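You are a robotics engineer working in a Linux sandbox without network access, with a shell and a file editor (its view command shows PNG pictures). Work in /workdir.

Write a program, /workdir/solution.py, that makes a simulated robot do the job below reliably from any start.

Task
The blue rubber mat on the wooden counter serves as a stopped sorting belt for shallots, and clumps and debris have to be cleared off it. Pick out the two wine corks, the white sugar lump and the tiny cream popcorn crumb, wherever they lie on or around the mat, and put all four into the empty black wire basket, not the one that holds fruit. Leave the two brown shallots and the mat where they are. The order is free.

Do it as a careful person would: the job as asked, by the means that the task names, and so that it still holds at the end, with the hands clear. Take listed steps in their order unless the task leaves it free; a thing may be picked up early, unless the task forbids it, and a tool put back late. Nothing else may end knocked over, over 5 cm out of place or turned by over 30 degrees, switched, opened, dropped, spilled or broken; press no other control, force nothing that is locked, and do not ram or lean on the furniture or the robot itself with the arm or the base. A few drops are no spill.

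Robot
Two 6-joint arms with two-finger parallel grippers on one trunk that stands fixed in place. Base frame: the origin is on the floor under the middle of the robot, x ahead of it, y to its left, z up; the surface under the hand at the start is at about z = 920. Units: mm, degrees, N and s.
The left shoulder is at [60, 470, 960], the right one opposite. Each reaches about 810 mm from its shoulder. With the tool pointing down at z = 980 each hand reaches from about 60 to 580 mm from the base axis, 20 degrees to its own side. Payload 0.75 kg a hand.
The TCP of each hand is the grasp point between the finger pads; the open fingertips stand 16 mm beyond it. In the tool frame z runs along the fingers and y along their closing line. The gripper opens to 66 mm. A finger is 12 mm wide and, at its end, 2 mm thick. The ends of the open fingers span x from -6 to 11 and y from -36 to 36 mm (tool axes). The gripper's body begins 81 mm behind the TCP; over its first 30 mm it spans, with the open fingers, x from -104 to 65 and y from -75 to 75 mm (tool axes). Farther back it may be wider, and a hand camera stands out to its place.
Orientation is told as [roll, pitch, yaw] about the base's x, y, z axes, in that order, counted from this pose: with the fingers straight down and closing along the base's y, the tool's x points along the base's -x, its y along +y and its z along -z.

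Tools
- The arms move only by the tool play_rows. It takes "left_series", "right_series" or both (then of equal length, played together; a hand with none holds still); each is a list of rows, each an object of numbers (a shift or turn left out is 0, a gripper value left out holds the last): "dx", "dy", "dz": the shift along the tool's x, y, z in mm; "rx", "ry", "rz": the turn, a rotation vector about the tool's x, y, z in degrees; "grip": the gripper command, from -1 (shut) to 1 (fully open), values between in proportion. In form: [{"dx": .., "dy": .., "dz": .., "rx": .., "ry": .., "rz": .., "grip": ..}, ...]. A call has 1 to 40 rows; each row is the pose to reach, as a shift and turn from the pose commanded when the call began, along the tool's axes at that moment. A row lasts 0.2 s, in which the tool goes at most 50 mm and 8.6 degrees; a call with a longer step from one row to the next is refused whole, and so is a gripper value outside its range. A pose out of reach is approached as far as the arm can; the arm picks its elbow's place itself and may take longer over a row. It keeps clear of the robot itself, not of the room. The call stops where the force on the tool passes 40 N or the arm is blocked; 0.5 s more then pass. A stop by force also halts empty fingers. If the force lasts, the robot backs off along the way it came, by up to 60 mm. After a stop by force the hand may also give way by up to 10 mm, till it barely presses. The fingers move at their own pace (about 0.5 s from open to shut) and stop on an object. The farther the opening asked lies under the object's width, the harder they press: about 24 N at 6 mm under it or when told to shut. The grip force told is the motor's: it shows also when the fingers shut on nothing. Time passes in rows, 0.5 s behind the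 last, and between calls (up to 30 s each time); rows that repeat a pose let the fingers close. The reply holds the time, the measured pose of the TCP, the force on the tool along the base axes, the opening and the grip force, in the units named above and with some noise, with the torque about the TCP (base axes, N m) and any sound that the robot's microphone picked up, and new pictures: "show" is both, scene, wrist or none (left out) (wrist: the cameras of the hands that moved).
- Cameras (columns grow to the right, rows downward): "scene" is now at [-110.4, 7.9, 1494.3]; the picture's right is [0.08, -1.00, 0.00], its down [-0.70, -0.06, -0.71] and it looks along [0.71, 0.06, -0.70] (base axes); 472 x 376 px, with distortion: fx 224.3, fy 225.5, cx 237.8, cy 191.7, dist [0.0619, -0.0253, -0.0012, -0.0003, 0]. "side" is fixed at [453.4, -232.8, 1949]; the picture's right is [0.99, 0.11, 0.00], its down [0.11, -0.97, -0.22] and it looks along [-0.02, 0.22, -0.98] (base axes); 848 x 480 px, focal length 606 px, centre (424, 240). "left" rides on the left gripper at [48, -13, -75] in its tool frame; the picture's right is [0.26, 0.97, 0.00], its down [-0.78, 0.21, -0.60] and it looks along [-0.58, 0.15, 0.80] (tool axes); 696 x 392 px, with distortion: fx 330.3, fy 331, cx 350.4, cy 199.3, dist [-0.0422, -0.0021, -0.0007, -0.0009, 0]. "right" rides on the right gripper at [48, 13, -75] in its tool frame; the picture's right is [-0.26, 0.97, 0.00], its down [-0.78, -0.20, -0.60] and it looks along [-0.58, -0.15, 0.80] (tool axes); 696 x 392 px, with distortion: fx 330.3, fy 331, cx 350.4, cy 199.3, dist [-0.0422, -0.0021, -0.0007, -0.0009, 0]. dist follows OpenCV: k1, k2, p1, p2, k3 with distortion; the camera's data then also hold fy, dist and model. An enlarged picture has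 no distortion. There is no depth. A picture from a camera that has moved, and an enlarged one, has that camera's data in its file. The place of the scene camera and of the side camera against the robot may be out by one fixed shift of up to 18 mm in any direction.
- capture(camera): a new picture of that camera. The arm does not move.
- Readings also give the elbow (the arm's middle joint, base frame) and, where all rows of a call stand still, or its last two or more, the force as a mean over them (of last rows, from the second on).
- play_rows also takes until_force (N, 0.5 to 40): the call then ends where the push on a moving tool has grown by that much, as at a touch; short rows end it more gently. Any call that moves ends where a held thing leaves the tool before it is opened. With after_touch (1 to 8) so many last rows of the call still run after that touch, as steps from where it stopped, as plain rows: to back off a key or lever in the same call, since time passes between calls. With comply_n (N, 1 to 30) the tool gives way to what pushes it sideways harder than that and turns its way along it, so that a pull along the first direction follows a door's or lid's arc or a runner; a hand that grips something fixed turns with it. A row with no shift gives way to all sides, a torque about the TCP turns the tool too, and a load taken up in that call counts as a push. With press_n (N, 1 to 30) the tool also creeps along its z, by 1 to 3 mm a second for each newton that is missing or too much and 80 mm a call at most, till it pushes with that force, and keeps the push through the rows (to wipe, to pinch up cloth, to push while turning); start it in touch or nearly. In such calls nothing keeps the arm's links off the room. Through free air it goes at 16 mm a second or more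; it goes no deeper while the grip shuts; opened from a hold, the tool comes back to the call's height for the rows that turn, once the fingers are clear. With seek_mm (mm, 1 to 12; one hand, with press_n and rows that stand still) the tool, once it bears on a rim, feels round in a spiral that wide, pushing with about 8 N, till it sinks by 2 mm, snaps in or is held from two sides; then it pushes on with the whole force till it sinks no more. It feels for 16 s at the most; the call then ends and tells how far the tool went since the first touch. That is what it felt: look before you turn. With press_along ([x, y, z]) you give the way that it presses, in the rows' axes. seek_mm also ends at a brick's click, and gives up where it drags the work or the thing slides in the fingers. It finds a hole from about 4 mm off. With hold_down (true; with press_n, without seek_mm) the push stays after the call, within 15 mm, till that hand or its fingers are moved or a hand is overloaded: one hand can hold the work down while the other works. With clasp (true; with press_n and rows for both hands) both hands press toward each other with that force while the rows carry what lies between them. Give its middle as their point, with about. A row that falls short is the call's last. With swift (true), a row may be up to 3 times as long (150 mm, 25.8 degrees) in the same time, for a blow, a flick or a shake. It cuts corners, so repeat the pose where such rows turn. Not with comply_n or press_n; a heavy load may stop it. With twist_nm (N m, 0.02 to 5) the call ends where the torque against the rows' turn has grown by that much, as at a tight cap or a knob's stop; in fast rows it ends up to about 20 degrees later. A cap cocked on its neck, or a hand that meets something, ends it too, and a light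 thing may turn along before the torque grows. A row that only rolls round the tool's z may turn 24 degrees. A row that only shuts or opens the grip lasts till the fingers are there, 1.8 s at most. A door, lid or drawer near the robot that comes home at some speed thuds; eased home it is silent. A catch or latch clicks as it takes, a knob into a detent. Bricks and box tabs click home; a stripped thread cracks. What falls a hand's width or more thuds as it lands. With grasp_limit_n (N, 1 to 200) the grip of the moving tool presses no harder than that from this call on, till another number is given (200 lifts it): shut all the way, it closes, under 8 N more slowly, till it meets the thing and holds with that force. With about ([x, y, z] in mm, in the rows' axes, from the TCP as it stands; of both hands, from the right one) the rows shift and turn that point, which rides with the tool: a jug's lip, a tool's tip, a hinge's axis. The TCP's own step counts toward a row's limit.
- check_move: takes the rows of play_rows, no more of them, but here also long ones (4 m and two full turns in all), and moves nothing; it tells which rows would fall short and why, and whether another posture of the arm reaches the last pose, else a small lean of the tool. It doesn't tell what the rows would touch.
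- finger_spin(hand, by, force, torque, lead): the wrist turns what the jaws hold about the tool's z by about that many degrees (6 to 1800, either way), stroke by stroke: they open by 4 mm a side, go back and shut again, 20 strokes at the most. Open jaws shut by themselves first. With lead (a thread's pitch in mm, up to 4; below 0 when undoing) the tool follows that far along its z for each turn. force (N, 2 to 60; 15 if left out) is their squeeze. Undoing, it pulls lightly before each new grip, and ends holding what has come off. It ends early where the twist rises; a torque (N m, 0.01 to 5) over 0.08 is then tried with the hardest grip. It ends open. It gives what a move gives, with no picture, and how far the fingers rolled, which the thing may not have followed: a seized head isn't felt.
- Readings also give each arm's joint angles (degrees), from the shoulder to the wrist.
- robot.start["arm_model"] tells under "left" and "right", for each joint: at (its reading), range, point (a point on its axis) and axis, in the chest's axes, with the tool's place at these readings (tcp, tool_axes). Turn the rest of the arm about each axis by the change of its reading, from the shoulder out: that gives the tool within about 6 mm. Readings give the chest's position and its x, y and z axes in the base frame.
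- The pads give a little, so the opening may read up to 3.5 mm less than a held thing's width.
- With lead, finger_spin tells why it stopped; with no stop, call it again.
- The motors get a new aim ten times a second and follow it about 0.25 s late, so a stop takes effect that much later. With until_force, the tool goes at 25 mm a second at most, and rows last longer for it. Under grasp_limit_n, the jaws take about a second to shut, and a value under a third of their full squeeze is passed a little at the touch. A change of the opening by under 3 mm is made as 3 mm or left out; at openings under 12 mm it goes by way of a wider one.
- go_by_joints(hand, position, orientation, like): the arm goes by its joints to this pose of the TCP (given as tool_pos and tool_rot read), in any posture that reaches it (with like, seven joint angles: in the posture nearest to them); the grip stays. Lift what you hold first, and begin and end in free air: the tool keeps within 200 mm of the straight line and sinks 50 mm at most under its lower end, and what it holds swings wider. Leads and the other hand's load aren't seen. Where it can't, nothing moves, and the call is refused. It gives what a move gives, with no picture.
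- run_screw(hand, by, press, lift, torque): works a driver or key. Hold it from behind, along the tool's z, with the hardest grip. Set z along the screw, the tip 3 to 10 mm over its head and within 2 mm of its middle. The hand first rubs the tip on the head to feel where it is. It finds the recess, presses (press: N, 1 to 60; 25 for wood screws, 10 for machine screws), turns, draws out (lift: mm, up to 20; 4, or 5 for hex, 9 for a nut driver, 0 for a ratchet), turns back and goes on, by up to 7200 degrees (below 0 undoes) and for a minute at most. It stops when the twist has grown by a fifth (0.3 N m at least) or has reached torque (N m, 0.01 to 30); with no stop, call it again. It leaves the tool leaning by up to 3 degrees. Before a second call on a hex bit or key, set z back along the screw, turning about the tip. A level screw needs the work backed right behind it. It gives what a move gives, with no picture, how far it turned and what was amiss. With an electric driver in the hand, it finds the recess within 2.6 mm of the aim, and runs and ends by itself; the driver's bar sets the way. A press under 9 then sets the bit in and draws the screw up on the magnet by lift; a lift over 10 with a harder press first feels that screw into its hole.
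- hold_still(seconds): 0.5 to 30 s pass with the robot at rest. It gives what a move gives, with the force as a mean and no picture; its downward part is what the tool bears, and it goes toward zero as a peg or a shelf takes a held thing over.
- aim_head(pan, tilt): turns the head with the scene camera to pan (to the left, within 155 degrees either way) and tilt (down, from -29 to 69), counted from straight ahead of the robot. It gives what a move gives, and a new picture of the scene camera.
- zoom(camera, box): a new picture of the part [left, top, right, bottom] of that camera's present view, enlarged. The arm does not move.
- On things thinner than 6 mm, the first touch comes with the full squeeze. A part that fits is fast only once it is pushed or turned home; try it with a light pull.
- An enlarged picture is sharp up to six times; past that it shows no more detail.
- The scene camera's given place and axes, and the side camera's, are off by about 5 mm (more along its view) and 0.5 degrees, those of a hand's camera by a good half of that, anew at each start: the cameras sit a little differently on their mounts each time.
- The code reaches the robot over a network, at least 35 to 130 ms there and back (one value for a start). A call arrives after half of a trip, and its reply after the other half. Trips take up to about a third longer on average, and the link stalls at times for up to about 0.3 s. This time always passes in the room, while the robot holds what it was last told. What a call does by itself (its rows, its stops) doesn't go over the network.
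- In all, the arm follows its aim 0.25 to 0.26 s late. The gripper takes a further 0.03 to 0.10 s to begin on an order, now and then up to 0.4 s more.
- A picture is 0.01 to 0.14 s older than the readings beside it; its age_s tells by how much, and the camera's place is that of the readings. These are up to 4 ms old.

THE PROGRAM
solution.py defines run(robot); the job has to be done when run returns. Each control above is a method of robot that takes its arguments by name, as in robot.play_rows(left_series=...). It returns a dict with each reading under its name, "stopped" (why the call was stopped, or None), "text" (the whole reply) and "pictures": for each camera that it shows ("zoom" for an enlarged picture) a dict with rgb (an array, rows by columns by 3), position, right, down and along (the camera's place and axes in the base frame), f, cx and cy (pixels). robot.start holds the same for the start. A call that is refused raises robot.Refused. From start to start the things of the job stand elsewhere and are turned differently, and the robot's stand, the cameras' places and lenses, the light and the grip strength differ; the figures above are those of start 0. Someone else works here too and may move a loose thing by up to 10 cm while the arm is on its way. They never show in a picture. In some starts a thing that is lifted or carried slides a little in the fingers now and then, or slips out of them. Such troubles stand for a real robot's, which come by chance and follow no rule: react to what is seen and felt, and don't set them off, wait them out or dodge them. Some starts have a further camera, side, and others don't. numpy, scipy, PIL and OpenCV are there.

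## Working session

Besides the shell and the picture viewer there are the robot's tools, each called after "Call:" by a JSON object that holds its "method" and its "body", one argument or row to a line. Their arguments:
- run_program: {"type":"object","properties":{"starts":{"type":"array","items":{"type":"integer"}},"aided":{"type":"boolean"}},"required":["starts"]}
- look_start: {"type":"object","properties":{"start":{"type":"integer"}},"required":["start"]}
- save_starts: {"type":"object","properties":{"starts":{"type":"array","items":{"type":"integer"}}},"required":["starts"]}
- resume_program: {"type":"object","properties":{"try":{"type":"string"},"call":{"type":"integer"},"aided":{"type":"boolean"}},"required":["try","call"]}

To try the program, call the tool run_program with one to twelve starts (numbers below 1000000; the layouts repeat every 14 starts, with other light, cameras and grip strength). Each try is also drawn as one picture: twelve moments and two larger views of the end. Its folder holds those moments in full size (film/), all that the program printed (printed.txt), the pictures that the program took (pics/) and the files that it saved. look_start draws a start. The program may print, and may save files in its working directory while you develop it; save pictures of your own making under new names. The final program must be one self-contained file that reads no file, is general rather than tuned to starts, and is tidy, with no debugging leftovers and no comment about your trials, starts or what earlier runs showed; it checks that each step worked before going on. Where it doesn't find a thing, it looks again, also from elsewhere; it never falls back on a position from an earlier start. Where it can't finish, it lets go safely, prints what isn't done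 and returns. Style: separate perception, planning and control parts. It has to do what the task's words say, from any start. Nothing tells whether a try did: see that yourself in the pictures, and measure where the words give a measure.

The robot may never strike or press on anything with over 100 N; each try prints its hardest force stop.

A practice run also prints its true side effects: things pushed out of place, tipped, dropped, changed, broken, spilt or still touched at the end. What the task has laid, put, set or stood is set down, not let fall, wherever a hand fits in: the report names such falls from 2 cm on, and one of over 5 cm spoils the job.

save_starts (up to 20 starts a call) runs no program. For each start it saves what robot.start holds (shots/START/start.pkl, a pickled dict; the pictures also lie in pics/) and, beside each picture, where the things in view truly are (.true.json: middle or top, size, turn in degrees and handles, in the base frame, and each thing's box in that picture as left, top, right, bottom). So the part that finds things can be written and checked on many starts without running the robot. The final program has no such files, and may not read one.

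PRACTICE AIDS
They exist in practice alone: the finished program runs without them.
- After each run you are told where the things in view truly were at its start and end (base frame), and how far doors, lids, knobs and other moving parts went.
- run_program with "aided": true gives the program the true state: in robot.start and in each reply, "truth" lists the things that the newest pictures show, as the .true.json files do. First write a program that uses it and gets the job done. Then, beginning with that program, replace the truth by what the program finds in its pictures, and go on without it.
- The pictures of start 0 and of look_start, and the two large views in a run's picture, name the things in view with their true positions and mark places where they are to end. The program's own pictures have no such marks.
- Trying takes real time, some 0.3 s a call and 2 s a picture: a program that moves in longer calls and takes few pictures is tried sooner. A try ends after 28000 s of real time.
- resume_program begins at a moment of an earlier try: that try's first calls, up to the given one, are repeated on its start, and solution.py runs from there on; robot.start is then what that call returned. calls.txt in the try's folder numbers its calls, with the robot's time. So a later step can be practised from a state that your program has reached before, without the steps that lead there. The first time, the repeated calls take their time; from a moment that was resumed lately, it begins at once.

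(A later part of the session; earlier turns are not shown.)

```bash
cd /workdir; cat parts/b_perception.py
```

```text
# ======================================================================================
# Perception
# ======================================================================================

@dataclass
class View:
    """An undistorted picture and the pose of its camera (axes: right, down, along)."""
    rgb: np.ndarray
    lens: np.ndarray
    place: np.ndarray
    axes: np.ndarray

    @classmethod
    def of(cls, picture):
        lens = np.array([[picture["f"], 0, picture["cx"]],
                         [0, picture.get("fy", picture["f"]), picture["cy"]], [0, 0, 1.0]])
        rgb = np.ascontiguousarray(picture["rgb"], np.uint8)
        if picture.get("dist") is not None:
            rgb = cv2.undistort(rgb, lens, np.array(picture["dist"], float))
        u, _, v = np.linalg.svd(np.column_stack([picture[key] for key in ("right", "down", "along")]))
        return cls(rgb, lens, np.array(picture["position"], float), u @ v)

    @property
    def size(self):
        return np.array(self.rgb.shape[1::-1])

    def project(self, points):
        image = (points - self.place) @ self.axes @ self.lens.T
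        return image[..., :2] / np.maximum(image[..., 2:], 1e-3)

    def rays(self, pixels):
        return at_height(pixels, 1.0) @ np.linalg.inv(self.lens).T

    def cast(self, points, z):
        """Where the lines of sight through points meet the level plane at z."""
        return meet_plane(self.place, points - self.place, z)

    def flatten(self, grid, z):
        """The picture laid onto a level plane, and where that plane is in view."""
        pixels = self.project(at_height(grid.places, z)).astype(np.float32)
        inside = np.all((pixels > 2) & (pixels < self.size - 3), -1)
        return cv2.remap(self.rgb.astype(np.float32), np.clip(pixels, -9, 9999), None, cv2.INTER_LINEAR), inside


def meet_plane(origin, directions, z):
    return origin[..., :2] + directions[..., :2] * (z - origin[..., 2:]) / np.minimum(directions[..., 2:], -1e-3)


class Grid:
    """A raster of level places round a centre, with columns along x and rows along y."""

    def __init__(self, centre, half, step=1.0):
        ticks = np.arange(-half, half + step / 2, step)
        self.origin, self.step = np.asarray(centre, float) - half, step
        self.places = centre + np.stack(np.meshgrid(ticks, ticks), -1)

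    def hull(self, xy, margin=0.0):
        return hull_mask((xy - self.origin) / self.step, self.places.shape[:2], margin / self.step)


def disc(radius):
    return cv2.getStructuringElement(cv2.MORPH_ELLIPSE, (2 * int(round(radius)) + 1,) * 2)


def grown(mask, radius):
    return cv2.dilate(mask.astype(np.uint8), disc(radius)) > 0


def hull_mask(pixels, shape, margin=0.0):
    mask = np.zeros(shape, np.uint8)
    corners = cv2.convexHull(np.round(np.clip(pixels, -4000, 4000) * 16).astype(np.int32))
    cv2.fillConvexPoly(mask, corners, 1, shift=4)
    return grown(mask, margin)


def sample(image, pixels):
    return ndimage.map_coordinates(image, [pixels[..., 1], pixels[..., 0]], order=1, mode="nearest")


def blueness(rgb):
    return (rgb[..., 1] + rgb[..., 2]) / 2 - rgb[..., 0]


def mat_mask(rgb):
    return blueness(rgb) > np.maximum(35, 0.3 * rgb.mean(-1))


# ---- Calibration against the mat's edges ----

def mat_edge_rays(view):
    """Rays to the straight stretches of the border between blue rubber and something lighter."""
    smooth = cv2.GaussianBlur(view.rgb.astype(np.float32), (0, 0), 0.8)
    blue, light = blueness(smooth), smooth.mean(-1)
    contours, _ = cv2.findContours(mat_mask(smooth).astype(np.uint8), cv2.RETR_EXTERNAL, cv2.CHAIN_APPROX_NONE)
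    found = [np.zeros((0, 2))]
    for contour in (c[:, 0].astype(float) for c in contours if cv2.contourArea(c) > 600):
        stretches = contour[(np.arange(0, len(contour), 6)[:, None] + np.arange(-10, 11)) % len(contour)]
        middle, along = stretches.mean(1), stretches[:, -1] - stretches[:, 0]
        outward = along[:, ::-1] * [-1, 1] / (length(along)[:, None] + 1e-9)
        good = np.abs(((stretches - middle[:, None]) * outward[:, None]).sum(-1)).max(1) < 1.3
        good &= np.all((middle > 8) & (middle < view.size - 9), -1)
        across = middle[:, None] + np.linspace(-6, 6, 49)[:, None] * outward[:, None]
        profile, shade = sample(blue, across), sample(light, across)
        inner, outer = profile[:, :6].mean(1, keepdims=True), profile[:, -6:].mean(1, keepdims=True)
        good &= (inner[:, 0] > 35) & (outer[:, 0] < 5) & (shade[:, -6:].mean(1) > 0.65 * shade[:, :6].mean(1))
        offset = np.clip((profile - outer) / (inner - outer + 1e-6), 0, 1).sum(1) / 4 - 6.125
        found.append((middle + offset[:, None] * outward)[good])
    return view.rays(np.vstack(found))


def edge_misfit(place, axes, rays, mat, sides):
    """The angles by which rays miss their sides of the mat, in thousandths of a radian."""
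    normals = mat.normals[sides]
    planes = np.cross(at_height(mat.centre + MAT_HALF * normals, MAT_Z) - place,
                      at_height(normals[:, ::-1] * [-1, 1], 0))
    sight = apply(axes, rays)
    return 1000 * (planes * sight).sum(-1) / length(planes) / length(sight)


def fit_to_mat(situation, rays, guess, prior, spread):
    """Robust least squares for the values with which situation(values) puts the rays on the mat's edges.

    situation gives the camera place and axes for the rays, and the mat. Returns the values and
    which rays fit them.
    """
    values = np.array(guess, float)
    for gate, scale in ((70, 40), (70, 20), (40, 10), (25, 5), (12, 3), (6, 2), (4, 1.5), (4, 1.5)):
        place, axes, mat = situation(values)
        spots = meet_plane(place, apply(axes, rays), MAT_Z)
        sides = ((spots - mat.centre) @ mat.normals.T).argmax(-1)

        def misfit(trial):
            trial_place, trial_axes, trial_mat = situation(trial)
            return edge_misfit(trial_place, trial_axes, rays, trial_mat, sides)

        errors = misfit(values)
        slopes = np.column_stack([(misfit(values + 1e-3 * unit) - errors) * 1e3 for unit in np.eye(len(values))])
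        weights = (np.abs(mat.inset(spots)) < gate) / (1 + (errors / scale) ** 2) / (2 * scale) ** 2
        values -= np.linalg.solve(slopes.T @ (weights[:, None] * slopes) + np.diag(spread ** -2.0),
                                  slopes.T @ (weights * errors) + (values - prior) / spread ** 2)
    return values, (np.abs(errors) < 4) & (weights > 0)


def find_mat(view):
    """The mat, roughly, if a picture shows the whole of it."""
    count, labels, stats, _ = cv2.connectedComponentsWithStats(mat_mask(view.rgb.astype(np.float32)).astype(np.uint8))
    for label in 1 + np.argsort(-stats[1:count, cv2.CC_STAT_AREA])[:4]:
        pixels = np.argwhere(labels == label)[:, ::-1]
        spots = meet_plane(view.place, apply(view.axes, view.rays(pixels)), MAT_Z)
        centre, sides, yaw = cv2.minAreaRect(spots.astype(np.float32))
        if np.abs(np.array(sides) / (2 * MAT_HALF) - 1).max() < 0.15:
            return Mat(np.array(centre), (yaw + 45) % 90 - 45)
    return None


class HeadCalibration:
    """The shift and turn that put the head camera's pictures into the mat's frame."""

    def __init__(self):
        self.values = np.zeros(6)

    def correct(self, view, values=None):
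        values = self.values if values is None else values
        return replace(view, place=view.place + values[:3], axes=rotation(values[3:6]) @ view.axes)

    def fit(self, view, mat, camera_too):
        """The mat as fitted to an uncorrected picture, or None if too little of it fits."""
        def situation(values):
            fitted = self.correct(view, values)
            return fitted.place, fitted.axes, Mat(values[6:8], values[8])

        guess = np.r_[self.values, mat.centre, mat.yaw]
        spread = np.r_[np.repeat([10, 0.5], 3) * (1 if camera_too else 1e-4), 100, 100, 20]
        values, fits = fit_to_mat(situation, mat_edge_rays(view), guess, guess, spread)
        if fits.sum() < 45:
            return None
        self.values = values[:6]
        return situation(values)[2]


class HandCalibration:
    """The errors of one arm and of its camera's mount, as learnt from that camera's pictures."""
    SPREAD = np.r_[1, 1, 1, 3, 3, 3, 12, 12, 12, 0.4, 0.4, 3, 3, 3, 0.3, 0.3, 0.3]
    MOUNT_SHIFT = slice(11, 14)

    def __init__(self, hand, view, joints):
        self.hand = hand
        self.values, self.prior, self.spread = np.zeros(17), np.zeros(17), self.SPREAD.copy()
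        self.sightings = []
        place, axes = Kinematics(hand).pose(joints)
        self.on_tool = replace(view, place=(view.place - place) @ axes, axes=axes.T @ view.axes)

    @property
    def kinematics(self):
        return Kinematics(self.hand, self.values)

    def joints_at(self, view):
        """The joint readings at which an uncorrected picture was taken."""
        axes = view.axes @ self.on_tool.axes.T
        return Kinematics(self.hand).joints(view.place - axes @ self.on_tool.place, axes)

    def camera_pose(self, joints, values):
        place, axes = Kinematics(self.hand, values).pose(joints)
        return (place + axes @ (self.on_tool.place + values[self.MOUNT_SHIFT]),
                axes @ rotation(values[14:]) @ self.on_tool.axes)

    def correct(self, view):
        place, axes = self.camera_pose(self.joints_at(view), self.values)
        return replace(view, place=place, axes=axes)

    def finger_outlines(self, view, opening):
        """For each finger, points whose hull covers it in an uncorrected picture."""
        tips, sides = FINGER_OUTLINE[[1, 2]], FINGER_OUTLINE[[0, 3]]
        section = np.array([[x, y, sides[0, 2]] for x in sides[:, 0] for y in sides[:, 1]])
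        corners = np.repeat(tips, 2, 0)
        points = np.vstack([tips, corners + 2.3 * (section - corners)])
        place, axes = self.kinematics.pose(self.joints_at(view))
        return np.split(place + both_fingers(points, opening) @ axes.T, 2)

    def fit_mount(self, views):
        """Find the camera's shift on its mount from the dark outline of the fully open fingers."""
        light = np.log(np.mean([view.rgb.max(-1) for view in views], 0) + 25)
        light = cv2.GaussianBlur(light, (0, 0), 0.8)
        ends = both_fingers(FINGER_OUTLINE, FULL_OPENING)
        edges = [(ends[i], ends[i + 1]) for i in range(3)] + [(ends[i + 1], ends[i]) for i in range(4, 7)]
        points = np.vstack([np.linspace(a, b, 3 + int(length(b - a) / 3))[1:-1] for a, b in edges])
        along = np.vstack([np.tile(b - a, (1 + int(length(b - a) / 3), 1)) for a, b in edges])
        along = self.on_tool.project(points + 0.01 * along) - self.on_tool.project(points)
        outward = along[:, ::-1] * [-1, 1] / length(along)[:, None]
        shift = np.zeros(3)
        for span, steps, across in ((10, 21, 3.0), (2, 17, 1.2)):
            shifts = shift + np.array(list(product(np.linspace(-span, span, steps), repeat=3)))
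            pixels = self.on_tool.project(points - shifts[:, None])
            contrast = sample(light, pixels + across * outward) - sample(light, pixels - across * outward)
            scores = np.minimum(contrast, 0.9).mean(1)
            shift = shifts[scores.argmax()]
        if scores.max() > 0.25:
            self.values[self.MOUNT_SHIFT] = self.prior[self.MOUNT_SHIFT] = shift
            self.spread[self.MOUNT_SHIFT] = 0.4

    def add(self, view, mat):
        """Keep the mat's edges as seen in a picture, with the place that the mat had then."""
        self.sightings.append((self.joints_at(view), mat_edge_rays(view), mat))

    def fit(self):
        """Fit all pictures so far. Returns how many of them show a good stretch of edge that fits."""
        joints, rays, mats = zip(*self.sightings)
        owner = np.repeat(np.arange(len(rays)), [len(r) for r in rays])
        centres = at_height([mat.centre for mat in mats], 0)
        unturn = turn(2, [-mat.yaw for mat in mats])

        def situation(values):
            place, axes = self.camera_pose(np.array(joints), values)
            return apply(unturn, place - centres)[owner], (unturn @ axes)[owner], Mat(np.zeros(2), 0.0)

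        self.values, fits = fit_to_mat(situation, np.vstack(rays), self.values, self.prior, self.spread)
        return int((np.bincount(owner, fits) >= np.maximum(20, 0.6 * np.bincount(owner))).sum())


# ---- The baskets ----

def find_rims(view, around, reach, step):
    """Centres of dark rings of the wire basket's size, as (centre, contrast), the clearest first."""
    grid = Grid(around, reach + RIM_RADIUS + 20, step)
    rgb, inside = view.flatten(grid, RIM_Z)
    light = rgb.mean(-1)
    dark = np.where(inside, np.clip(1 - light / np.percentile(light[inside], 75), 0, 1), 0.5)
    beyond = length(Grid(np.zeros(2), step * np.ceil((RIM_RADIUS + 16) / step), step).places) - RIM_RADIUS
    wire, outside = np.abs(beyond) < 4, np.abs(beyond - 8.5) < 4
    response = cv2.filter2D(dark.astype(np.float32), -1, wire / wire.sum() - outside / outside.sum())
    response[np.abs(grid.places - around).max(-1) > reach] = 0
    peaks = (response == ndimage.maximum_filter(response, int(100 / step))) & (response > 0.1)
    return sorted(zip(grid.places[peaks], response[peaks]), key=lambda peak: -peak[1])


def find_fruit(view, around):
    """The middle of the largest heap of vivid red, orange or yellow near a place, if there is one."""
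    grid = Grid(around, 800, 4.0)
    rgb, _ = view.flatten(grid, COUNTER_Z + 55)
    vivid = (rgb[..., 0] - rgb[..., 2] > np.maximum(70, 0.62 * rgb[..., 0])).astype(np.uint8)
    count, labels, stats, _ = cv2.connectedComponentsWithStats(cv2.morphologyEx(vivid, cv2.MORPH_CLOSE, disc(4)))
    areas = stats[1:count, cv2.CC_STAT_AREA] * grid.step ** 2
    return grid.places[labels == 1 + areas.argmax()].mean(0) if areas.max(initial=0) > 6000 else None


def basket_outline(centre):
    return np.vstack([at_height(centre + circle(radius + 5), z) for radius, z in BASKET_WALL])


# ---- The small things ----

class TopView:
    """A picture laid flat on the counter, with the evidence that a thing covers each millimetre."""

    def __init__(self, view, grid, hidden=()):
        self.view, self.grid = view, grid
        self.rgb, self.known = view.flatten(grid, MAT_Z)
        for outline in hidden:
            covered = hull_mask(view.project(outline), view.rgb.shape[:2], 4).astype(np.uint8) * 255
            self.known &= replace(view, rgb=covered).flatten(grid, MAT_Z)[0] == 0
        self.evidence = np.zeros(self.known.shape, np.float32)
        self.white = 255.0

    def weigh_mat(self, mat):
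        """On the mat, whatever is not blue is a thing."""
        inset = mat.inset(self.grid.places)
        blue = blueness(self.rgb) / (self.rgb.mean(-1) + 10)
        rubber = self.known & (inset > 2.5) & (blue > 0.3)
        if rubber.sum() < 500:
            self.known &= inset < -3.5
            return
        self.white = np.median(self.rgb[rubber].max(-1))
        self.evidence = np.clip(1.5 - 2.5 * blue / np.median(blue[rubber]), 0, 1) * (inset > -3.5)
        self.known &= (inset > 2.5) | (inset < -3.5) | (self.evidence < 0.5)

    def weigh_wood(self, mat):
        """Off the mat, a thing is what stands out from the grain round it."""
        wood = self.known & (mat.inset(self.grid.places) < -3.5)
        if wood.sum() < 500:
            self.known &= ~wood
            return
        logs = np.log(self.rgb + 10)
        light, warmth = (stand_out(channel, wood) for channel in (logs.mean(-1), logs[..., 0] - logs[..., 2]))
        contrast = np.max([light / 0.1, -light / 0.45, np.abs(warmth) / 0.12], 0)
        evidence = np.where(wood, np.clip(contrast - 0.5, 0, 1), self.evidence * self.known).astype(np.float32)
        self.evidence[wood] = cv2.morphologyEx(evidence, cv2.MORPH_CLOSE, disc(3))[wood]

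    def silhouette(self, thing):
        return (self.view.cast(thing.points, MAT_Z) - self.grid.origin) / self.grid.step

    def shows_bare(self, thing):
        """Whether the picture shows that a thing is not at its place."""
        inside = hull_mask(self.silhouette(thing), self.known.shape)
        seen = inside & self.known
        return seen.sum() > max(30, 0.6 * inside.sum()) and self.evidence[seen].mean() < 0.3


def stand_out(channel, valid):
    """A channel less the median of its valid values over some 7 cm round each place."""
    coarse = np.pad(np.where(valid, channel, np.inf)[3::6, 3::6], 6, constant_values=np.inf)
    ranked = np.sort(np.lib.stride_tricks.sliding_window_view(coarse, (13, 13)).reshape(len(coarse) - 12, -1, 169))
    median = np.take_along_axis(ranked, np.isfinite(ranked).sum(-1, keepdims=True) // 2, -1)[..., 0]
    return channel - cv2.resize(np.nan_to_num(median, posinf=0), channel.shape[::-1])


COLOUR_RANGES = {  # paleness, warmth and redness
    "sugar lump": ((0.92, 9), (-1, 0.14), (-1, 0.08)),
    "popcorn crumb": ((0.55, 9), (-0.05, 0.27), (-1, 0.11)),
    "cork": ((0.25, 0.95), (0.08, 0.45), (0.02, 0.18)),
    "shallot": ((0.25, 0.95), (0.22, 1), (0.15, 1)),
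}


def colour_misfit(kind, rgb, white):
    """How far pixels are from the colour of this kind of thing; white is the light level of their picture."""
    colour = np.array([np.percentile(rgb.min(-1), 70) / white,
                       np.median((rgb[:, 0] - rgb[:, 2]) / (rgb[:, 0] + 10)),
                       np.median((rgb[:, 0] - rgb[:, 1]) / (rgb[:, 0] + 10))])
    return np.abs(colour - np.clip(colour, *np.transpose(COLOUR_RANGES[kind]))) @ [1.5, 2, 4]


def match(top, known, thing, around, reach):
    """The thing moved to where, within reach of a pixel, its silhouette best fits the evidence."""
    outline = top.silhouette(thing)
    middle = (outline.max(0) + outline.min(0)) / 2
    half = np.ceil((outline.max(0) - outline.min(0)) / 2).astype(int) + 5
    inside = hull_mask((outline - middle) * (1 - 0.5 / (half - 5)) + half, 2 * half[::-1] + 1)
    ring = grown(inside, 4) & ~grown(inside, 1)
    low, high = around - half - reach, around + half + reach + 1
    if low.min() < 0 or np.any(high > known.shape[::-1]):
        return replace(thing, score=0.0)
    window = np.s_[low[1]:high[1], low[0]:high[0]]
    seen = known[window].astype(np.float32)
    means, shares = [], []
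    for mask in (inside.astype(np.float32), ring.astype(np.float32)):
        count = cv2.matchTemplate(seen, mask, cv2.TM_CCORR)
        means.append(cv2.matchTemplate(seen * top.evidence[window], mask, cv2.TM_CCORR) / (count + 1))
        shares.append(count / mask.sum())
    scores = means[0] - means[1] - 0.5 * (1 - np.minimum(*shares)) ** 2 - 0.04 * (not thing.shape.usual)
    scores = cv2.GaussianBlur(scores, (0, 0), 0.6) * (np.minimum(*shares) > 0.4)
    _, score, _, spot = cv2.minMaxLoc(scores)
    shrink = (top.view.place[2] - thing.middle[2]) / (top.view.place[2] - MAT_Z)
    shift = (around - reach + spot - middle) * top.grid.step * shrink
    return replace(thing, foot=thing.foot + [*shift, 0], score=score)


def explain_blob(top, known, blob, surface_z):
    """The thing that best accounts for a blob of evidence or for a part of it."""
    pixels = np.argwhere(blob)[:, ::-1]
    around = np.round((pixels.max(0) + pixels.min(0)) / 2).astype(int)
    reach = int(min(np.ptp(pixels, axis=0).max() / 2 + 8, 40))
    spot = at_height(top.grid.origin + around * top.grid.step, MAT_Z)
    options = []
    for shape in SHAPES:
        xy = top.view.cast(spot, MAT_Z + shape.height / 2)
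        start = Thing(shape, at_height(xy, surface_z(xy)))
        if cv2.contourArea(cv2.convexHull(top.silhouette(start).astype(np.float32))) > 4 * len(pixels):
            continue
        yaws = range(0, 180, 18) if shape.faces else [0]
        best = max((match(top, known, replace(start, yaw=yaw), around, reach) for yaw in yaws), key=lambda t: t.score)
        for step in (6, 3):
            outline = top.silhouette(best)
            middle = np.round((outline.max(0) + outline.min(0)) / 2).astype(int)
            best.foot[2] = surface_z(best.foot)
            best = max((match(top, known, replace(best, yaw=best.yaw + change), middle, 4)
                        for change in ((-step, 0, step) if shape.faces else [0])), key=lambda t: t.score)
        covered = hull_mask(top.silhouette(best), blob.shape) & blob
        if covered.sum() >= 30:
            best.score -= colour_misfit(shape.kind, top.rgb[covered], top.white)
            options.append((best.score + 0.25 * covered.sum() / len(pixels), best))
    return max(options, key=lambda option: option[0])[1] if options else None


def find_things(top, region, surface_z, least_score=0.55):
    """The things that account for the blobs of evidence that reach into a region."""
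    known, things = top.known.copy(), []
    marked = ndimage.binary_opening((top.evidence > 0.5) & known, disc(1))
    labels, _ = ndimage.label(marked)
    sizes = np.bincount(labels.ravel())
    for label in np.unique(labels[region & marked]):
        blob = labels == label
        while 45 <= blob.sum() and sizes[label] < 12000:
            thing = explain_blob(top, known, blob, surface_z)
            if thing is None or thing.score < least_score:
                break
            things.append(thing)
            known &= ~hull_mask(top.silhouette(thing), known.shape, 2)
            blob = ndimage.binary_opening(blob & known, disc(2))
    return things


class World:
    """What is known of the counter: the mat, the baskets and the small things."""
    SURE = 0.75

    def __init__(self, mat, basket, fruit):
        self.mat, self.basket, self.fruit = mat, basket, fruit
        self.loose, self.stored = [], []

    def move_basket(self, centre):
        """Note where the basket is; its contents go along. Returns how far it has moved."""
        shift = centre - self.basket
        self.basket = centre
        for thing in self.stored:
            thing.foot = thing.foot + [*shift, 0]
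        return length(shift)

    def take_in(self, top, found):
        """Forget things whose places are bare and add those found; a doubtful sighting displaces no better one."""
        self.loose = [thing for thing in self.loose if not top.shows_bare(thing)]
        for new in found:
            same_place = [old for old in self.loose if overlap(old, new)]
            if new.score >= min(self.SURE, max((old.score for old in same_place), default=0)):
                self.loose = [old for old in self.loose if old not in same_place] + [new]

    @contextmanager
    def supposing(self, thing, moved):
        """The map as it would be with one thing moved."""
        loose = self.loose
        self.loose = [moved if other is thing else other for other in loose]
        try:
            yield
        finally:
            self.loose = loose

    @property
    def missing(self):
        return WANTED - Counter(thing.kind for thing in self.stored)

    @property
    def debris(self):
        return [thing for thing in self.loose if thing.kind in WANTED]


def overlap(one, other):
    a, b = one.balls, other.balls
    return (cdist(a[:, :3], b[:, :3]) - a[:, 3:] - b[:, 3]).min() < -6
```

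```bash
cd /workdir; cat parts/c_planning.py
```

```text
# ======================================================================================
# Planning
# ======================================================================================

LEANS = np.arange(-15, 56, 5)
LEAST_CLEARANCE = 2.5
OVER_THE_RIM = RIM_Z + 35
WAY_IN = np.linspace(1, 0, 10) ** 1.2  # the share of an approach that is still to go at each of its points


def wall_distances():
    """The distance to the wire basket's wall, by radius and by height over the counter, in half millimetres."""
    free = np.ones((600, 600), np.uint8)
    cv2.polylines(free, [np.round(2 * (BASKET_WALL - [0, COUNTER_Z]))[:, ::-1].astype(np.int32)], False, 0)
    return ndimage.distance_transform_edt(free) / 2 - 3


WALL_DISTANCE = wall_distances()


@dataclass
class Load:
    """A thing in the fingers: as it lay, and the tool pose that took it."""
    thing: Thing
    place: np.ndarray
    yaw: float
    lean: float
    width: float

    def in_tool_frame(self, points):
        return (points - self.place) @ tool_axes(self.yaw, self.lean)


@dataclass
class Reach:
    """A straight way from a stand-off to the pose where a thing is taken or let go."""
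    hand: str
    path: np.ndarray
    opening: float
    cost: float
    load: Load

    @property
    def standoff(self):
        return self.path[0]


@dataclass
class Transfer:
    pick: Reach
    taker: str  # the hand for which the thing is set down on the mat, or None if it goes to the basket
    cost: float
    difficulty: float  # the share of the cost that comes from where the thing lies


def combinations(*choices):
    """Every combination of the choices, as one array for each."""
    picks = np.meshgrid(*[np.arange(len(choice)) for choice in choices], indexing="ij")
    return [np.asarray(choice, float)[pick.ravel()] for choice, pick in zip(choices, picks)]


def beyond(value, scale):
    return (np.maximum(value, 0) / scale) ** 2


def grip_point(lean, height):
    """The middle of a leaning finger's level section this high over its lowest corner, in the tool frame."""
    levels = FINGER_PROFILE @ tool_axes(0, lean)[2, [0, 2]]
    lowest = levels.argmin()
    x, z = np.mean([[np.interp(levels[lowest] + height, levels[side], FINGER_PROFILE[side, i]) for i in (0, 1)]
                    for side in (np.s_[lowest::-1], np.s_[lowest:])], 0)
    return x, 0, z


def strain(joints):
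    """The cost of a nearly straight elbow, and of a wrist rolled far round."""
    return beyond(STRAIGHT_ELBOW + 42 - joints[..., 2], 9) + beyond(np.abs(joints[..., 5]) - 90, 40)


def crowding(clearance):
    return beyond(18 - clearance, 5) + 5 * np.maximum(LEAST_CLEARANCE + 2 - clearance, 0)


class Planner:
    def __init__(self, world, calibrations):
        self.world, self.calibrations = world, calibrations

    def kinematics(self, hand):
        return self.calibrations[hand].kinematics

    def clearance(self, hand, joints, opening, load=None, but=None, landing=False):
        """The least gap between an arm and the things round it. When landing, the fingers may be low."""
        elbow, wrist, tcp, axes = self.kinematics(hand).chain(joints)
        fingers = both_fingers(FINGER_BALLS[:, :3], np.broadcast_to(opening, joints.shape[:-1]))
        carried = np.zeros((0, 4)) if load is None else load.thing.balls
        rigid = np.vstack([carried[:, :3] if load is None else load.in_tool_frame(carried[:, :3]),
                           BODY_BALLS[hand][:, :3]])
        on_tool = np.concatenate([fingers, np.broadcast_to(rigid, joints.shape[:-1] + rigid.shape)], -2)
        forearm = wrist[..., None, :] + np.array([[0.15], [0.3], [0.45], [0.6]]) * (elbow - wrist)[..., None, :]
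        centres = np.concatenate([tcp[..., None, :] + on_tool @ transposed(axes), forearm], -2)
        radii = np.r_[FINGER_BALLS[:, 3], FINGER_BALLS[:, 3], carried[:, 3], BODY_BALLS[hand][:, 3], 38, 38, 30, 30]
        above = centres[..., 2] - MAT_Z
        if landing:
            above[..., :2 * len(FINGER_BALLS) + len(carried)] = np.inf
        return (np.minimum(above, self.distance(centres, but)) - radii).min(-1)

    def distance(self, points, but):
        """The distance from points to the baskets and the small things. Things in the basket may be brushed."""
        world = self.world
        x, y, z = flat = points.reshape(-1, 3).T
        cells = np.clip(2 * np.array([np.hypot(x - world.basket[0], y - world.basket[1]), z - COUNTER_Z]), 0, 599)
        nearest = WALL_DISTANCE[tuple(cells.astype(int))]
        if world.fruit is not None:
            aside = np.hypot(x - world.fruit[0], y - world.fruit[1]) - FRUIT_BASKET_RADIUS
            nearest = np.minimum(nearest, np.maximum(aside, z - FRUIT_BASKET_TOP))
        balls = np.vstack([np.zeros((1, 4))] + [thing.balls for thing in world.loose if thing is not but]
                          + [thing.balls - [0, 0, 0, 4] for thing in world.stored])
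        low = z < MAT_Z + 95
        if low.any():
            nearest[low] = np.minimum(nearest[low], (cdist(balls[:, :3], flat.T[low]) - balls[:, 3:]).min(0))
        return nearest.reshape(points.shape[:-1])

    def cheapest(self, hand, propose, ranges, way_in, **around):
        """Search ranges of choices for the best tool pose with a clear way to it.

        propose(choices) gives tool places, tool axes, openings and costs; way_in(joints) gives the paths
        to such poses. Returns (choice, joint path, cost), or None if even the best is too tight.
        """
        kinematics, random = self.kinematics(hand), np.random.default_rng(0)
        low, high = np.transpose(ranges)
        choices = random.uniform(low, high, (50 * 2 ** len(ranges) + 1000, len(ranges)))
        for spread, first_cut in ((0.1, 800), (0.06, 300), (0.03, 300), (0.015, 200), (0, 200)):
            places, axes, openings, costs = propose(choices.T)
            ends = kinematics.joints(places, axes)
            guesses = np.where(within_limits(ends), costs + strain(ends), np.inf)
            kept = np.argsort(guesses)[:min(first_cut, np.isfinite(guesses).sum())]
            if not len(kept):
                return None
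            gaps = self.clearance(hand, ends[kept], openings[kept], landing=True, **around)
            kept = kept[np.argsort(guesses[kept] + crowding(gaps))[:first_cut // 6]]
            paths = way_in(ends[kept])
            gaps = self.clearance(hand, paths, openings[kept], landing=True, **around).min(0)
            totals = np.where(within_limits(paths).all(0), costs[kept] + strain(paths).max(0) + crowding(gaps), np.inf)
            order = np.argsort(totals)
            leaders = choices[kept[order[:12]]]
            offspring = np.repeat(leaders, 40, 0) + random.normal(0, spread * (high - low), (40 * len(leaders), len(low)))
            choices = np.vstack([leaders, np.clip(offspring, low, high)])
        best = order[0]
        if gaps[best] < LEAST_CLEARANCE or not np.isfinite(totals[best]):
            return None
        return leaders[0], paths[:, best], totals[best]

    def pick(self, hand, thing, lean_wish=None, like=None, failures=()):
        """The best way for a hand to take a thing, or None. It keeps close to an earlier plan that it is like."""
        shape, towards = thing.shape, bearing(hand, thing.foot)
        over_surface = max(0.7, shape.height / 2 - 12)
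        grips = np.array([grip_point(lean, shape.height / 2 - over_surface) for lean in LEANS])

        def propose(choices):
            yaws, leans, spares = choices
            axes = tool_axes(yaws, leans)
            places = thing.middle - apply(axes, np.column_stack([np.interp(leans, LEANS, grip) for grip in grips.T]))
            askew = np.min([np.abs((yaws - thing.yaw - face) % 180 - 90) for face in shape.faces] or [0 * yaws], 0)
            costs = (beyond(np.abs(leans - 10) - 10, 16) + ((yaws - towards) / 70) ** 2 + beyond(26 - spares, 10)
                     + np.where(askew > 22, np.inf, (askew / 8) ** 2))
            if lean_wish is not None:
                costs += ((leans - lean_wish) / 8) ** 2
            if like is not None:
                costs += np.minimum(((yaws - like.load.yaw) / 8) ** 2, 3)
            for failed in failures:
                costs += 6 * (failed.hand == hand) * np.exp(-((yaws - failed.load.yaw) / 25) ** 2)
            return places, axes, np.ptp(axes[:, :, 1] @ thing.points.T, axis=1) + spares, costs

        def along_the_fingers(joints):
            places, axes = self.kinematics(hand).pose(joints)
            return self.kinematics(hand).joints(places - np.multiply.outer(75 * WAY_IN, axes[:, :, 2]), axes)

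        ranges = [(towards - 120, towards + 120), LEANS[[0, -1]], (11, 26)]
        best = self.cheapest(hand, propose, ranges, along_the_fingers, but=thing)
        if best is None:
            return None
        choice, path, cost = best
        place, _, opening, _ = (value[0] for value in propose(choice[:, None]))
        return Reach(hand, path, min(opening, FULL_OPENING), cost,
                     Load(thing, place, choice[0], choice[1], opening - choice[2]))

    def put(self, hand, load, centre, half, site, rise, tilt_scale):
        """The best way to set a load down within half a square's side of a centre, or None.

        site(spots) gives the height of the ground at spots, and their costs. The tool may be spun about
        its own axis, and may let go a little above the ground, where there is no room otherwise.
        """
        towards, opening = bearing(hand, centre), load.width + 12
        middle = load.in_tool_frame(load.thing.middle)
        tips = both_fingers(np.insert(FINGER_PROFILE, 1, 2, 1), opening)
        underside = np.vstack([load.in_tool_frame(load.thing.points), tips])

        def propose(choices):
            spots, (yaws, leans, spins, drops) = choices[:2].T, choices[2:]
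            spins, drops = np.sign(spins) * np.maximum(np.abs(spins) - 10, 0), np.maximum(drops, 1)
            axes = tool_axes(yaws, leans) @ turn(2, spins)
            ground, costs = site(spots)
            places = at_height(spots - apply(axes, middle)[:, :2], ground + drops - (axes[:, 2] @ underside.T).min(1))
            tilts = np.degrees(np.arccos(np.clip(axes[:, 2] @ tool_axes(0, load.lean)[2], -1, 1)))
            costs = (costs + (tilts / tilt_scale) ** 2 + beyond(leans - 20, 30) + ((yaws - towards) / 45) ** 2
                     + (spins / 25) ** 2 + (drops - 1) / 4)
            return places, axes, np.full(len(yaws), opening), costs

        def by_the_shoulder(joints):
            swing = np.degrees(np.arcsin(rise / length(centre - SHOULDER[hand][:2])))
            return joints - np.multiply.outer(swing * WAY_IN, np.eye(6)[[1]])

        ranges = [*(centre[:, None] + [-half, half]), (towards - 50, towards + 50), LEANS[[0, -1]], (-55, 55), (-10, 13)]
        best = self.cheapest(hand, propose, ranges, by_the_shoulder, load=load, but=load.thing)
        if best is None:
            return None
        choice, path, cost = best
        spot, yaw, lean = choice[:2], choice[2], choice[3]
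        resting = replace(load.thing, foot=at_height(spot, site(spot)[0]), yaw=load.thing.yaw + yaw - load.yaw)
        return Reach(hand, path, opening, cost, replace(load, thing=resting, yaw=yaw, lean=lean))

    def put_in_basket(self, hand, load):
        """Spots round the basket's floor, the far ones first, leave room for the things to come."""
        centre = self.world.basket

        def site(spots):
            radius, ahead = length(spots - centre), (spots - centre) @ heading(bearing(hand, centre))
            ground = BASKET_FLOOR_Z + 0.35 * np.maximum(radius + 8 - BASKET_FLOOR_RADIUS, 0)
            return ground, ((radius - 28) / 14) ** 2 + (1 - ahead / 42) / 2

        return self.put(hand, load, centre, 58, site, OVER_THE_RIM - BASKET_FLOOR_Z, 14)

    def put_on_mat(self, hand, load, taker):
        """Set a load down in the open on the mat, where the taker gets at it easily."""
        mat = self.world.mat

        def site(spots):
            room = self.distance(at_height(spots, MAT_Z + 20), load.thing)
            costs = (beyond(length(spots - SHOULDER[taker][:2]) - 560, 50) + beyond(55 - room, 12)
                     + beyond(60 - mat.inset(spots), 20) + beyond(30 - mat.inset(spots), 2)
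                     + beyond(RIM_RADIUS + 70 - length(spots - self.world.basket), 20))
            return MAT_Z, costs

        spots = Grid(mat.centre, MAT_HALF, 10).places.reshape(-1, 2)
        reach_costs = beyond(length(spots - SHOULDER[hand][:2]) - 600, 50)
        centre = spots[np.argmin(site(spots)[1] + reach_costs)]
        return self.put(hand, load, centre, 25, site, 60, 4 if load.thing.shape.height > 25 else 9)

    def pick_and_put(self, hand, thing, put, failures=()):
        """A pick and a put that suit each other, as (cost, pick, put), or None."""
        options, wish = [], None
        for _ in range(2):
            pick = self.pick(hand, thing, wish, failures=failures)
            down = pick and put(hand, pick.load)
            if down is None:
                break
            options.append((pick.cost + down.cost, pick, down))
            if abs(down.load.lean - pick.load.lean) < 4:
                break
            wish = down.load.lean
        return min(options, key=lambda option: option[0], default=None)

    def transfer(self, thing, failures):
        """How to begin moving a thing to the basket, or None."""
        taker, giver = sorted(HANDS, key=lambda hand: length(self.world.basket - SHOULDER[hand][:2]))
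        options = []
        for hand in (taker, giver):
            direct = self.pick_and_put(hand, thing, self.put_in_basket, failures)
            if direct:
                options.append(Transfer(direct[1], None, direct[0], direct[1].cost))
                if hand == taker and direct[1].cost < 4:
                    return options[0]
        first = self.pick_and_put(giver, thing, partial(self.put_on_mat, taker=taker), failures)
        if first and length(first[2].load.thing.foot - thing.foot) > 30:
            with self.world.supposing(thing, first[2].load.thing):
                second = self.pick_and_put(taker, first[2].load.thing, self.put_in_basket)
            if second:
                options.append(Transfer(first[1], taker, first[1].cost + second[0] + 5, first[1].cost + second[1].cost))
        return min(options, key=lambda option: option.cost, default=None)

    def next_transfer(self, things, failures_at):
        """The first transfer that is easy, or else the least hard. Low things go first: they leave most room."""
        options = []
        for thing in sorted(things, key=lambda thing: (thing.score < World.SURE, thing.shape.height,
                                                       length(thing.foot[:2] - self.world.basket))):
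            option = self.transfer(thing, failures_at(thing))
            if option and option.difficulty < 7:
                return option
            options += [option] if option else []
        return min(options, key=lambda option: option.difficulty, default=None)

    def look(self, hand, target, yaw_wish=0, lean_wish=0, height_wish=1100):
        """Joint angles from which a hand's camera sees a point ahead of the fingers, or None."""
        camera, towards = self.calibrations[hand].on_tool, bearing(hand, target)
        yaws, leans, heights, rows = combinations(towards + yaw_wish * np.array([1, 0.5, 0]), LEANS[:-2],
                                                  np.arange(OVER_THE_RIM + 25, 1230, 20), [50, 80, 110, 150, 190])
        axes = tool_axes(yaws, leans)
        sight = apply(axes @ camera.axes, camera.rays(np.c_[np.full(len(rows), camera.lens[0, 2]), rows]))
        lens = apply(axes, camera.place)
        places = target + sight * ((heights + lens[:, 2] - target[2]) / np.minimum(sight[:, 2], -0.25))[:, None] - lens
        joints = self.kinematics(hand).joints(places, axes)
        costs = (((yaws - towards - yaw_wish) / 30) ** 2 + ((leans - lean_wish) / 12) ** 2
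                 + ((heights - height_wish) / 50) ** 2 + ((rows - 100) / 60) ** 2 + strain(joints))
        usable = within_limits(joints) & (sight[:, 2] < -0.25) & (length(places[:, :2] - SHOULDER[hand][:2]) > 200)
        usable &= (places[:, 0] > 200) & (self.clearance(hand, joints, FULL_OPENING) > 30)
        return joints[np.where(usable, costs, np.inf).argmin()] if usable.any() else None

    def raised(self, hand, joints, height):
        """The arm swung up about its shoulder till the TCP is at least this high."""
        swung = joints - np.multiply.outer(np.arange(0, 60, 0.5), np.eye(6)[1])
        return swung[np.argmax(self.kinematics(hand).pose(swung)[0][:, 2] >= height)]

    def route(self, hand, start, goal, opening, load=None):
        """The lowest clear way between two postures: up, across and down."""
        around = dict(opening=opening, load=load)
        wanted = min(22, self.clearance(hand, np.array([start, goal]), **around).min() - 1)
        best_gap, best = -np.inf, None
        for heights in sorted(product((0, 1000, 1040, 1080, 1120, 1170), repeat=2), key=sum):
            path = np.array([start, self.raised(hand, start, heights[0]), self.raised(hand, goal, heights[1]), goal])
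            gap = self.clearance(hand, self.kinematics(hand).subdivide(path, 12, 4), **around).min()
            if gap >= wanted:
                return path[1:]
            if gap > best_gap:
                best_gap, best = gap, path[1:]
        if best_gap < min(LEAST_CLEARANCE, wanted - 3):
            raise Trouble(f"no clear way for the {hand} hand")
        return best
```

```bash
cd /workdir; cat parts/d_control.py parts/e_task.py
```

```text
# ======================================================================================
# Control
# ======================================================================================

def read_joints(reply, hand):
    """An arm's joint angles, with their rounding made up for by the finer reading of the TCP."""
    kinematics = Kinematics(hand)
    joints = np.delete(reply[f"{hand}_joint angles"], 2) * JOINT_SIGNS[hand]
    place = kinematics.pose(joints)[0]
    slopes = (kinematics.pose(joints + 0.01 * np.eye(6))[0] - place).T / 0.01
    return joints + np.linalg.pinv(slopes) @ (reply[f"{hand}_tool_pos"] - place)


class Arm:
    """Moves one soft arm along joint paths, aiming ahead of each joint by its sag and its friction."""
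    MOST_ROWS = 36

    def __init__(self, robot, hand):
        self.robot, self.hand = robot, hand
        self.kinematics = Kinematics(hand)
        self.drag = np.zeros(6)  # where each joint rests in its band of friction, from -1 to 1
        self.roughness = np.ones(6)
        self.read(robot.start)

    def read(self, reply):
        self.joints = read_joints(reply, self.hand)
        self.opening = reply[f"{self.hand}_gripper_width"]

    def sag_and_friction(self, joints):
        """The joints' lags in degrees; those of shoulder and elbow grow with the weight that they bear."""
        elbow, wrist, tcp = (((point - SHOULDER[self.hand])[..., :2] * heading(joints[..., 0])).sum(-1)
                             for point in self.kinematics.chain(joints)[:3])
        outboard = 0.0083 * wrist + 0.004 * tcp
        torques = np.multiply.outer(outboard + 0.0081 * elbow, np.eye(6)[1])
        torques += np.multiply.outer(outboard - 0.0123 * elbow, np.eye(6)[2])
        sag = [0, 0, 0, 0, -0.07, 0] - torques * [0, 0.15, 0.1, 0, 0, 0]
        friction = [0.12, 0.55, 0, 0.12, 0.2, 0.2] + np.abs(torques) * [0, 0.065, 0.14, 0, 0, 0]
        return sag, friction * self.roughness

    def play(self, rows, **options):
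        try:
            reply = self.robot.play_rows(**{f"{self.hand}_series": rows}, **options)
        except self.robot.Refused as refusal:
            raise Trouble(f"the {self.hand} arm refused a move: {refusal}") from refusal
        self.read(reply)
        if reply["stopped"]:
            self.drag = np.zeros(6)
            raise Trouble(f"the {self.hand} arm was stopped: {reply['stopped']}")

    def follow(self, path, step=28, rest=0, opening=None):
        """Go through joint postures, at most step mm a row, and then rest for some rows."""
        path = self.kinematics.subdivide(np.vstack([self.joints, path]), step, step / 5)
        drags = [self.drag]
        for change in np.diff(path, axis=0):
            drags.append(np.clip(drags[-1] + change / 0.03, -1, 1))
        sag, friction = self.sag_and_friction(path)
        aims = self.kinematics.subdivide(path + sag + friction * drags, 45, 8)
        for first in range(0, len(aims) - 1, self.MOST_ROWS):
            places, axes = self.kinematics.pose(aims[first:first + self.MOST_ROWS + 1])
            steps = np.c_[(places[1:] - places[0]) @ axes[0], rotation_vector(axes[0].T @ axes[1:])]
            rows = [dict(zip(("dx", "dy", "dz", "rx", "ry", "rz"), row)) for row in steps.tolist()]
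            if opening is not None:
                rows[0]["grip"] = grip_command(opening)
            self.play(rows + rows[-1:] * rest)
        reversals = drags[-1] * self.drag < -0.99
        self.drag = drags[-1]
        if rest:
            short = np.clip((path[-1] - self.joints) * self.drag / friction[-1], -0.5, 0.5)
            self.roughness = np.clip(self.roughness * (1 + 0.25 * short * reversals), 0.6, 1.6)

    def error(self, goal):
        return length(self.kinematics.pose(goal)[0] - self.kinematics.pose(self.joints)[0])

    def settle(self, goal, tolerance):
        for _ in range(4):
            if self.error(goal) > tolerance:
                self.follow(goal, 8, rest=2)

    def approach(self, path):
        """Go slowly along a path, set right short of its end, and come to rest on its end."""
        self.follow(path[:-1], 10, rest=2)
        if self.error(path[-2]) > 12:
            raise Trouble(f"something holds the {self.hand} hand back")
        self.settle(path[-2], 2.0)
        self.follow(path[-1], 4, rest=2)
        self.settle(path[-1], 1.0)

    def withdraw(self, path):
        """Go back along a path to its beginning, from the nearest point of it."""
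        self.follow(path[max(self.error(path).argmin() - 1, 0)::-1], 12)

    def grip(self, opening, force=None):
        options = {} if force is None else {"grasp_limit_n": force}
        self.play([{"grip": grip_command(opening)}] * 3, **options)

    def picture(self):
        self.read(self.robot.hold_still(seconds=0.6))
        return View.of(self.robot.capture(camera=self.hand)["pictures"][self.hand])


def grip_command(opening):
    return float(np.clip(2 * opening / FULL_OPENING - 1, -1, 1))


class Head:
    """The head camera. It stays as last aimed and takes enlarged pictures of places."""

    def __init__(self, robot):
        self.robot, self.wide = robot, None

    def aim(self, pan, tilt):
        self.wide = View.of(self.robot.aim_head(pan=pan, tilt=tilt)["pictures"]["scene"])
        return self.wide

    def zoom(self, points):
        pixels = self.wide.project(points)
        low = np.clip(np.floor(pixels.min(0)) - 2, 0, self.wide.size - 20)
        high = np.clip(np.ceil(pixels.max(0)) + 2, low + 20, self.wide.size)
        reply = self.robot.zoom(camera="scene", box=[int(v) for v in (*low, *high)])
        return View.of(reply["pictures"]["zoom"])


# ======================================================================================
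# The job
# ======================================================================================

GRIP_FORCE = {"cork": 14, "sugar lump": 12, "popcorn crumb": 5}
HEAD_AIMS = ((0, 42), (0, 30), (25, 42), (-25, 42), (0, 55), (50, 42), (-50, 42))
CALIBRATION_LOOKS = (  # the point of the mat (ahead and to the left, as seen from the arm), yaw, lean, height
    (-60, 0, 0, -5, 1190), (-130, 130, 35, 10, 1100), (60, 130, -30, 25, 1090),
    (130, 0, 0, 35, 1090), (60, -130, 30, 25, 1090), (-130, -130, -35, 5, 1100),
)
SPARE_LOOKS = ((0, 0, 45, 10, 1160), (0, 0, -45, 10, 1160), (-180, 0, 0, 15, 1130))


class Job:
    def __init__(self, robot):
        self.arms = {hand: Arm(robot, hand) for hand in HANDS}
        self.head, self.head_calibration = Head(robot), HeadCalibration()
        self.calibrations = {hand: HandCalibration(hand, View.of(robot.start["pictures"][hand]), arm.joints)
                             for hand, arm in self.arms.items()}
        self.world = self.planner = None
        self.loads = {}
        self.failures = []

    # ---- Moving about ----

    def go(self, hand, goal, opening=None, rest=0):
        arm = self.arms[hand]
        widest = max(arm.opening, opening or 0)
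        arm.follow(self.planner.route(hand, arm.joints, goal, widest, self.loads.get(hand)), rest=rest, opening=opening)

    def park(self):
        """Take both hands out of the head camera's view of the counter."""
        for hand, arm in self.arms.items():
            home = arm.kinematics.joints(SHOULDER[hand] + [200, 0, 200], tool_axes(0, 10))
            if arm.error(home) > 60:
                if self.planner:
                    self.go(hand, home)
                else:
                    arm.follow(home)

    # ---- Looking ----

    def find_work(self):
        """Aim the head at the mat and the empty basket, and calibrate it."""
        for aim in HEAD_AIMS:
            wide = self.head.aim(*aim)
            mat = find_mat(wide)
            if mat is None:
                continue
            self.head_calibration = HeadCalibration()
            mat = self.head_calibration.fit(self.head.zoom(mat.corners(15)), mat, camera_too=True)
            if mat is None:
                continue
            wide = self.head_calibration.correct(wide)
            fruit = find_fruit(wide, mat.centre)
            for centre, _ in find_rims(wide, mat.centre, 650, 3.0)[:3]:
                if fruit is None or length(centre - fruit) > RIM_RADIUS + 60:
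                    self.world = World(mat, centre, fruit)
                    if self.sight_basket(30, 0.24) is not None:
                        self.planner = Planner(self.world, self.calibrations)
                        return
        raise Trouble("the mat and the empty basket were not both found")

    def sight_basket(self, reach, least_contrast):
        """Look for the basket near its last place. Returns how far it has moved, or None if it is not seen."""
        world = self.world
        view = self.head_calibration.correct(self.head.zoom(at_height(world.basket + circle(RIM_RADIUS + reach), RIM_Z)))
        rims = find_rims(view, world.basket, reach, 1.0)
        if not rims or rims[0][1] < least_contrast:
            return None
        return world.move_basket(rims[0][0]) if length(rims[0][0] - world.basket) > 2.5 else 0.0

    def basket_moved(self):
        return (self.sight_basket(115, 0.17) or 0) > 5

    def take_in(self, view, hidden=()):
        """Bring the map up to date from a corrected picture; returns the things that it shows."""
        world = self.world
        top = TopView(view, Grid(world.mat.centre, MAT_HALF + 170), [basket_outline(world.basket), *hidden])
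        top.weigh_mat(world.mat)
        top.weigh_wood(world.mat)
        found = find_things(top, world.mat.inset(top.grid.places) > 3, world.mat.surface_z)
        world.take_in(top, found)
        return found

    def survey(self):
        self.park()
        self.basket_moved()
        mat = self.world.mat
        view = self.head.zoom(np.vstack([mat.corners(15), mat.corners() + [0, 0, 45]]))
        self.take_in(self.head_calibration.correct(view))

    def look_with(self, hand):
        """Take a picture with a hand's camera, and refine the calibration and the map by it."""
        arm, calibration = self.arms[hand], self.calibrations[hand]
        view = arm.picture()
        calibration.add(view, self.world.mat)
        calibration.fit()
        return self.take_in(calibration.correct(view), calibration.finger_outlines(view, arm.opening))

    def calibrate(self, hand):
        calibration, mat, views = self.calibrations[hand], self.world.mat, []
        for looks in (CALIBRATION_LOOKS, SPARE_LOOKS):
            for ahead, aside, *wishes in looks:
                target = at_height(mat.centre, MAT_Z) + turn(2, bearing(hand, mat.centre)) @ [ahead, aside, 0]
                goal = self.planner.look(hand, target, *wishes)
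                if goal is not None:
                    self.go(hand, goal, FULL_OPENING, rest=2)
                    views.append(self.arms[hand].picture())
                    calibration.add(views[-1], mat)
            if views:
                calibration.fit_mount(views)
                if calibration.fit() >= 4:
                    break
        else:
            raise Trouble(f"the {hand} hand could not be calibrated against the mat")
        for view in views:
            self.take_in(calibration.correct(view), calibration.finger_outlines(view, FULL_OPENING))

    def look_into_basket(self, hand):
        goal = self.planner.look(hand, at_height(self.world.basket, BASKET_FLOOR_Z), 0, 0, 1100)
        if goal is not None:
            self.go(hand, goal, FULL_OPENING, rest=2)
            self.arms[hand].picture()

    # ---- Picking and putting ----

    def pick(self, reach):
        """Go to a thing, sight it afresh from close by, and take it."""
        hand, arm, planner = reach.hand, self.arms[reach.hand], self.planner
        self.go(hand, planner.raised(hand, reach.standoff, OVER_THE_RIM + 16), reach.opening)
        if self.basket_moved():
            raise Trouble("the basket has been moved")
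        for _ in range(4):
            self.go(hand, reach.standoff, reach.opening, rest=2)
            old = reach.load.thing
            sighted = [thing for thing in self.look_with(hand) if thing.kind == old.kind and thing in self.world.loose]
            thing = min(sighted, key=lambda thing: length(thing.foot - old.foot), default=None)
            if thing is None:
                raise Trouble(f"the {old.kind} is not where it was")
            reach = planner.pick(hand, thing, reach.load.lean, like=reach, failures=self.failures_at(thing))
            if reach is None:
                raise Trouble(f"the {hand} hand cannot get at the {old.kind}")
            if arm.error(reach.standoff) < 15 and np.abs(reach.standoff - arm.joints).max() < 12:
                break
        arm.follow(reach.standoff, 10, opening=reach.opening)
        try:
            arm.approach(reach.path)
            arm.grip(0, GRIP_FORCE[thing.kind])
            if not self.holds(hand, thing):
                closed_to = arm.opening
                arm.grip(reach.opening)
                raise Trouble(f"the fingers shut to {closed_to:.0f} mm on the {thing.kind}")
            self.loads[hand] = replace(reach.load, width=arm.opening + 1)
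            self.world.loose.remove(thing)
        except Trouble:
            self.failures.append(reach)
            raise
        finally:
            arm.withdraw(reach.path)

    def holds(self, hand, thing):
        """Whether the fingers stand as far apart as they would with this thing between them."""
        sizes = np.ptp(thing.shape.points, axis=0)
        return 0.8 * sizes.min() - 4.5 < self.arms[hand].opening < sizes.max() + 4

    def failures_at(self, thing):
        return [reach for reach in self.failures if length(reach.load.thing.foot - thing.foot) < 15]

    def put(self, hand, plan):
        """Set a hand's load down where plan(hand, load) says. Returns the thing as it then rests."""
        arm, load = self.arms[hand], self.loads[hand]
        for _ in range(4):
            reach = plan(hand, load)
            if reach is None:
                raise Trouble(f"no way to set the {load.thing.kind} down")
            self.go(hand, reach.standoff, rest=1)
            if not self.basket_moved():
                break
        try:
            arm.approach(reach.path)
            if not self.holds(hand, load.thing):
                raise Trouble(f"the {load.thing.kind} has slipped out")
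            arm.grip(reach.opening)
            del self.loads[hand]
        finally:
            arm.withdraw(reach.path)
        return reach.load.thing

    def let_go(self):
        """Set down on the mat whatever a hand still holds."""
        for hand, load in list(self.loads.items()):
            if self.holds(hand, load.thing):
                self.world.loose.append(self.put(hand, partial(self.planner.put_on_mat, taker=hand)))
            else:
                del self.loads[hand]

    def move_next(self):
        """Move the thing that is easiest to get at: into the basket, or to where the other hand can take it."""
        transfer = self.planner.next_transfer(self.world.debris, self.failures_at)
        if transfer is None:
            raise Trouble("no hand can get at what is left")
        reach, taker = transfer.pick, transfer.taker
        self.pick(reach)
        if taker:
            self.world.loose.append(self.put(reach.hand, partial(self.planner.put_on_mat, taker=taker)))
        else:
            self.world.stored.append(self.put(reach.hand, self.planner.put_in_basket))
            self.look_into_basket(reach.hand)

    def run(self):
        self.park()
        self.find_work()
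        self.survey()
        for hand in HANDS:
            self.calibrate(hand)
            self.park()
        for _ in range(14):
            try:
                self.let_go()
                self.survey()
                if not self.world.debris:
                    break
                self.move_next()
            except Trouble as trouble:
                print(trouble)
        self.park()
        print("missing", self.world.missing)


def run(robot):
    Job(robot).run()
```

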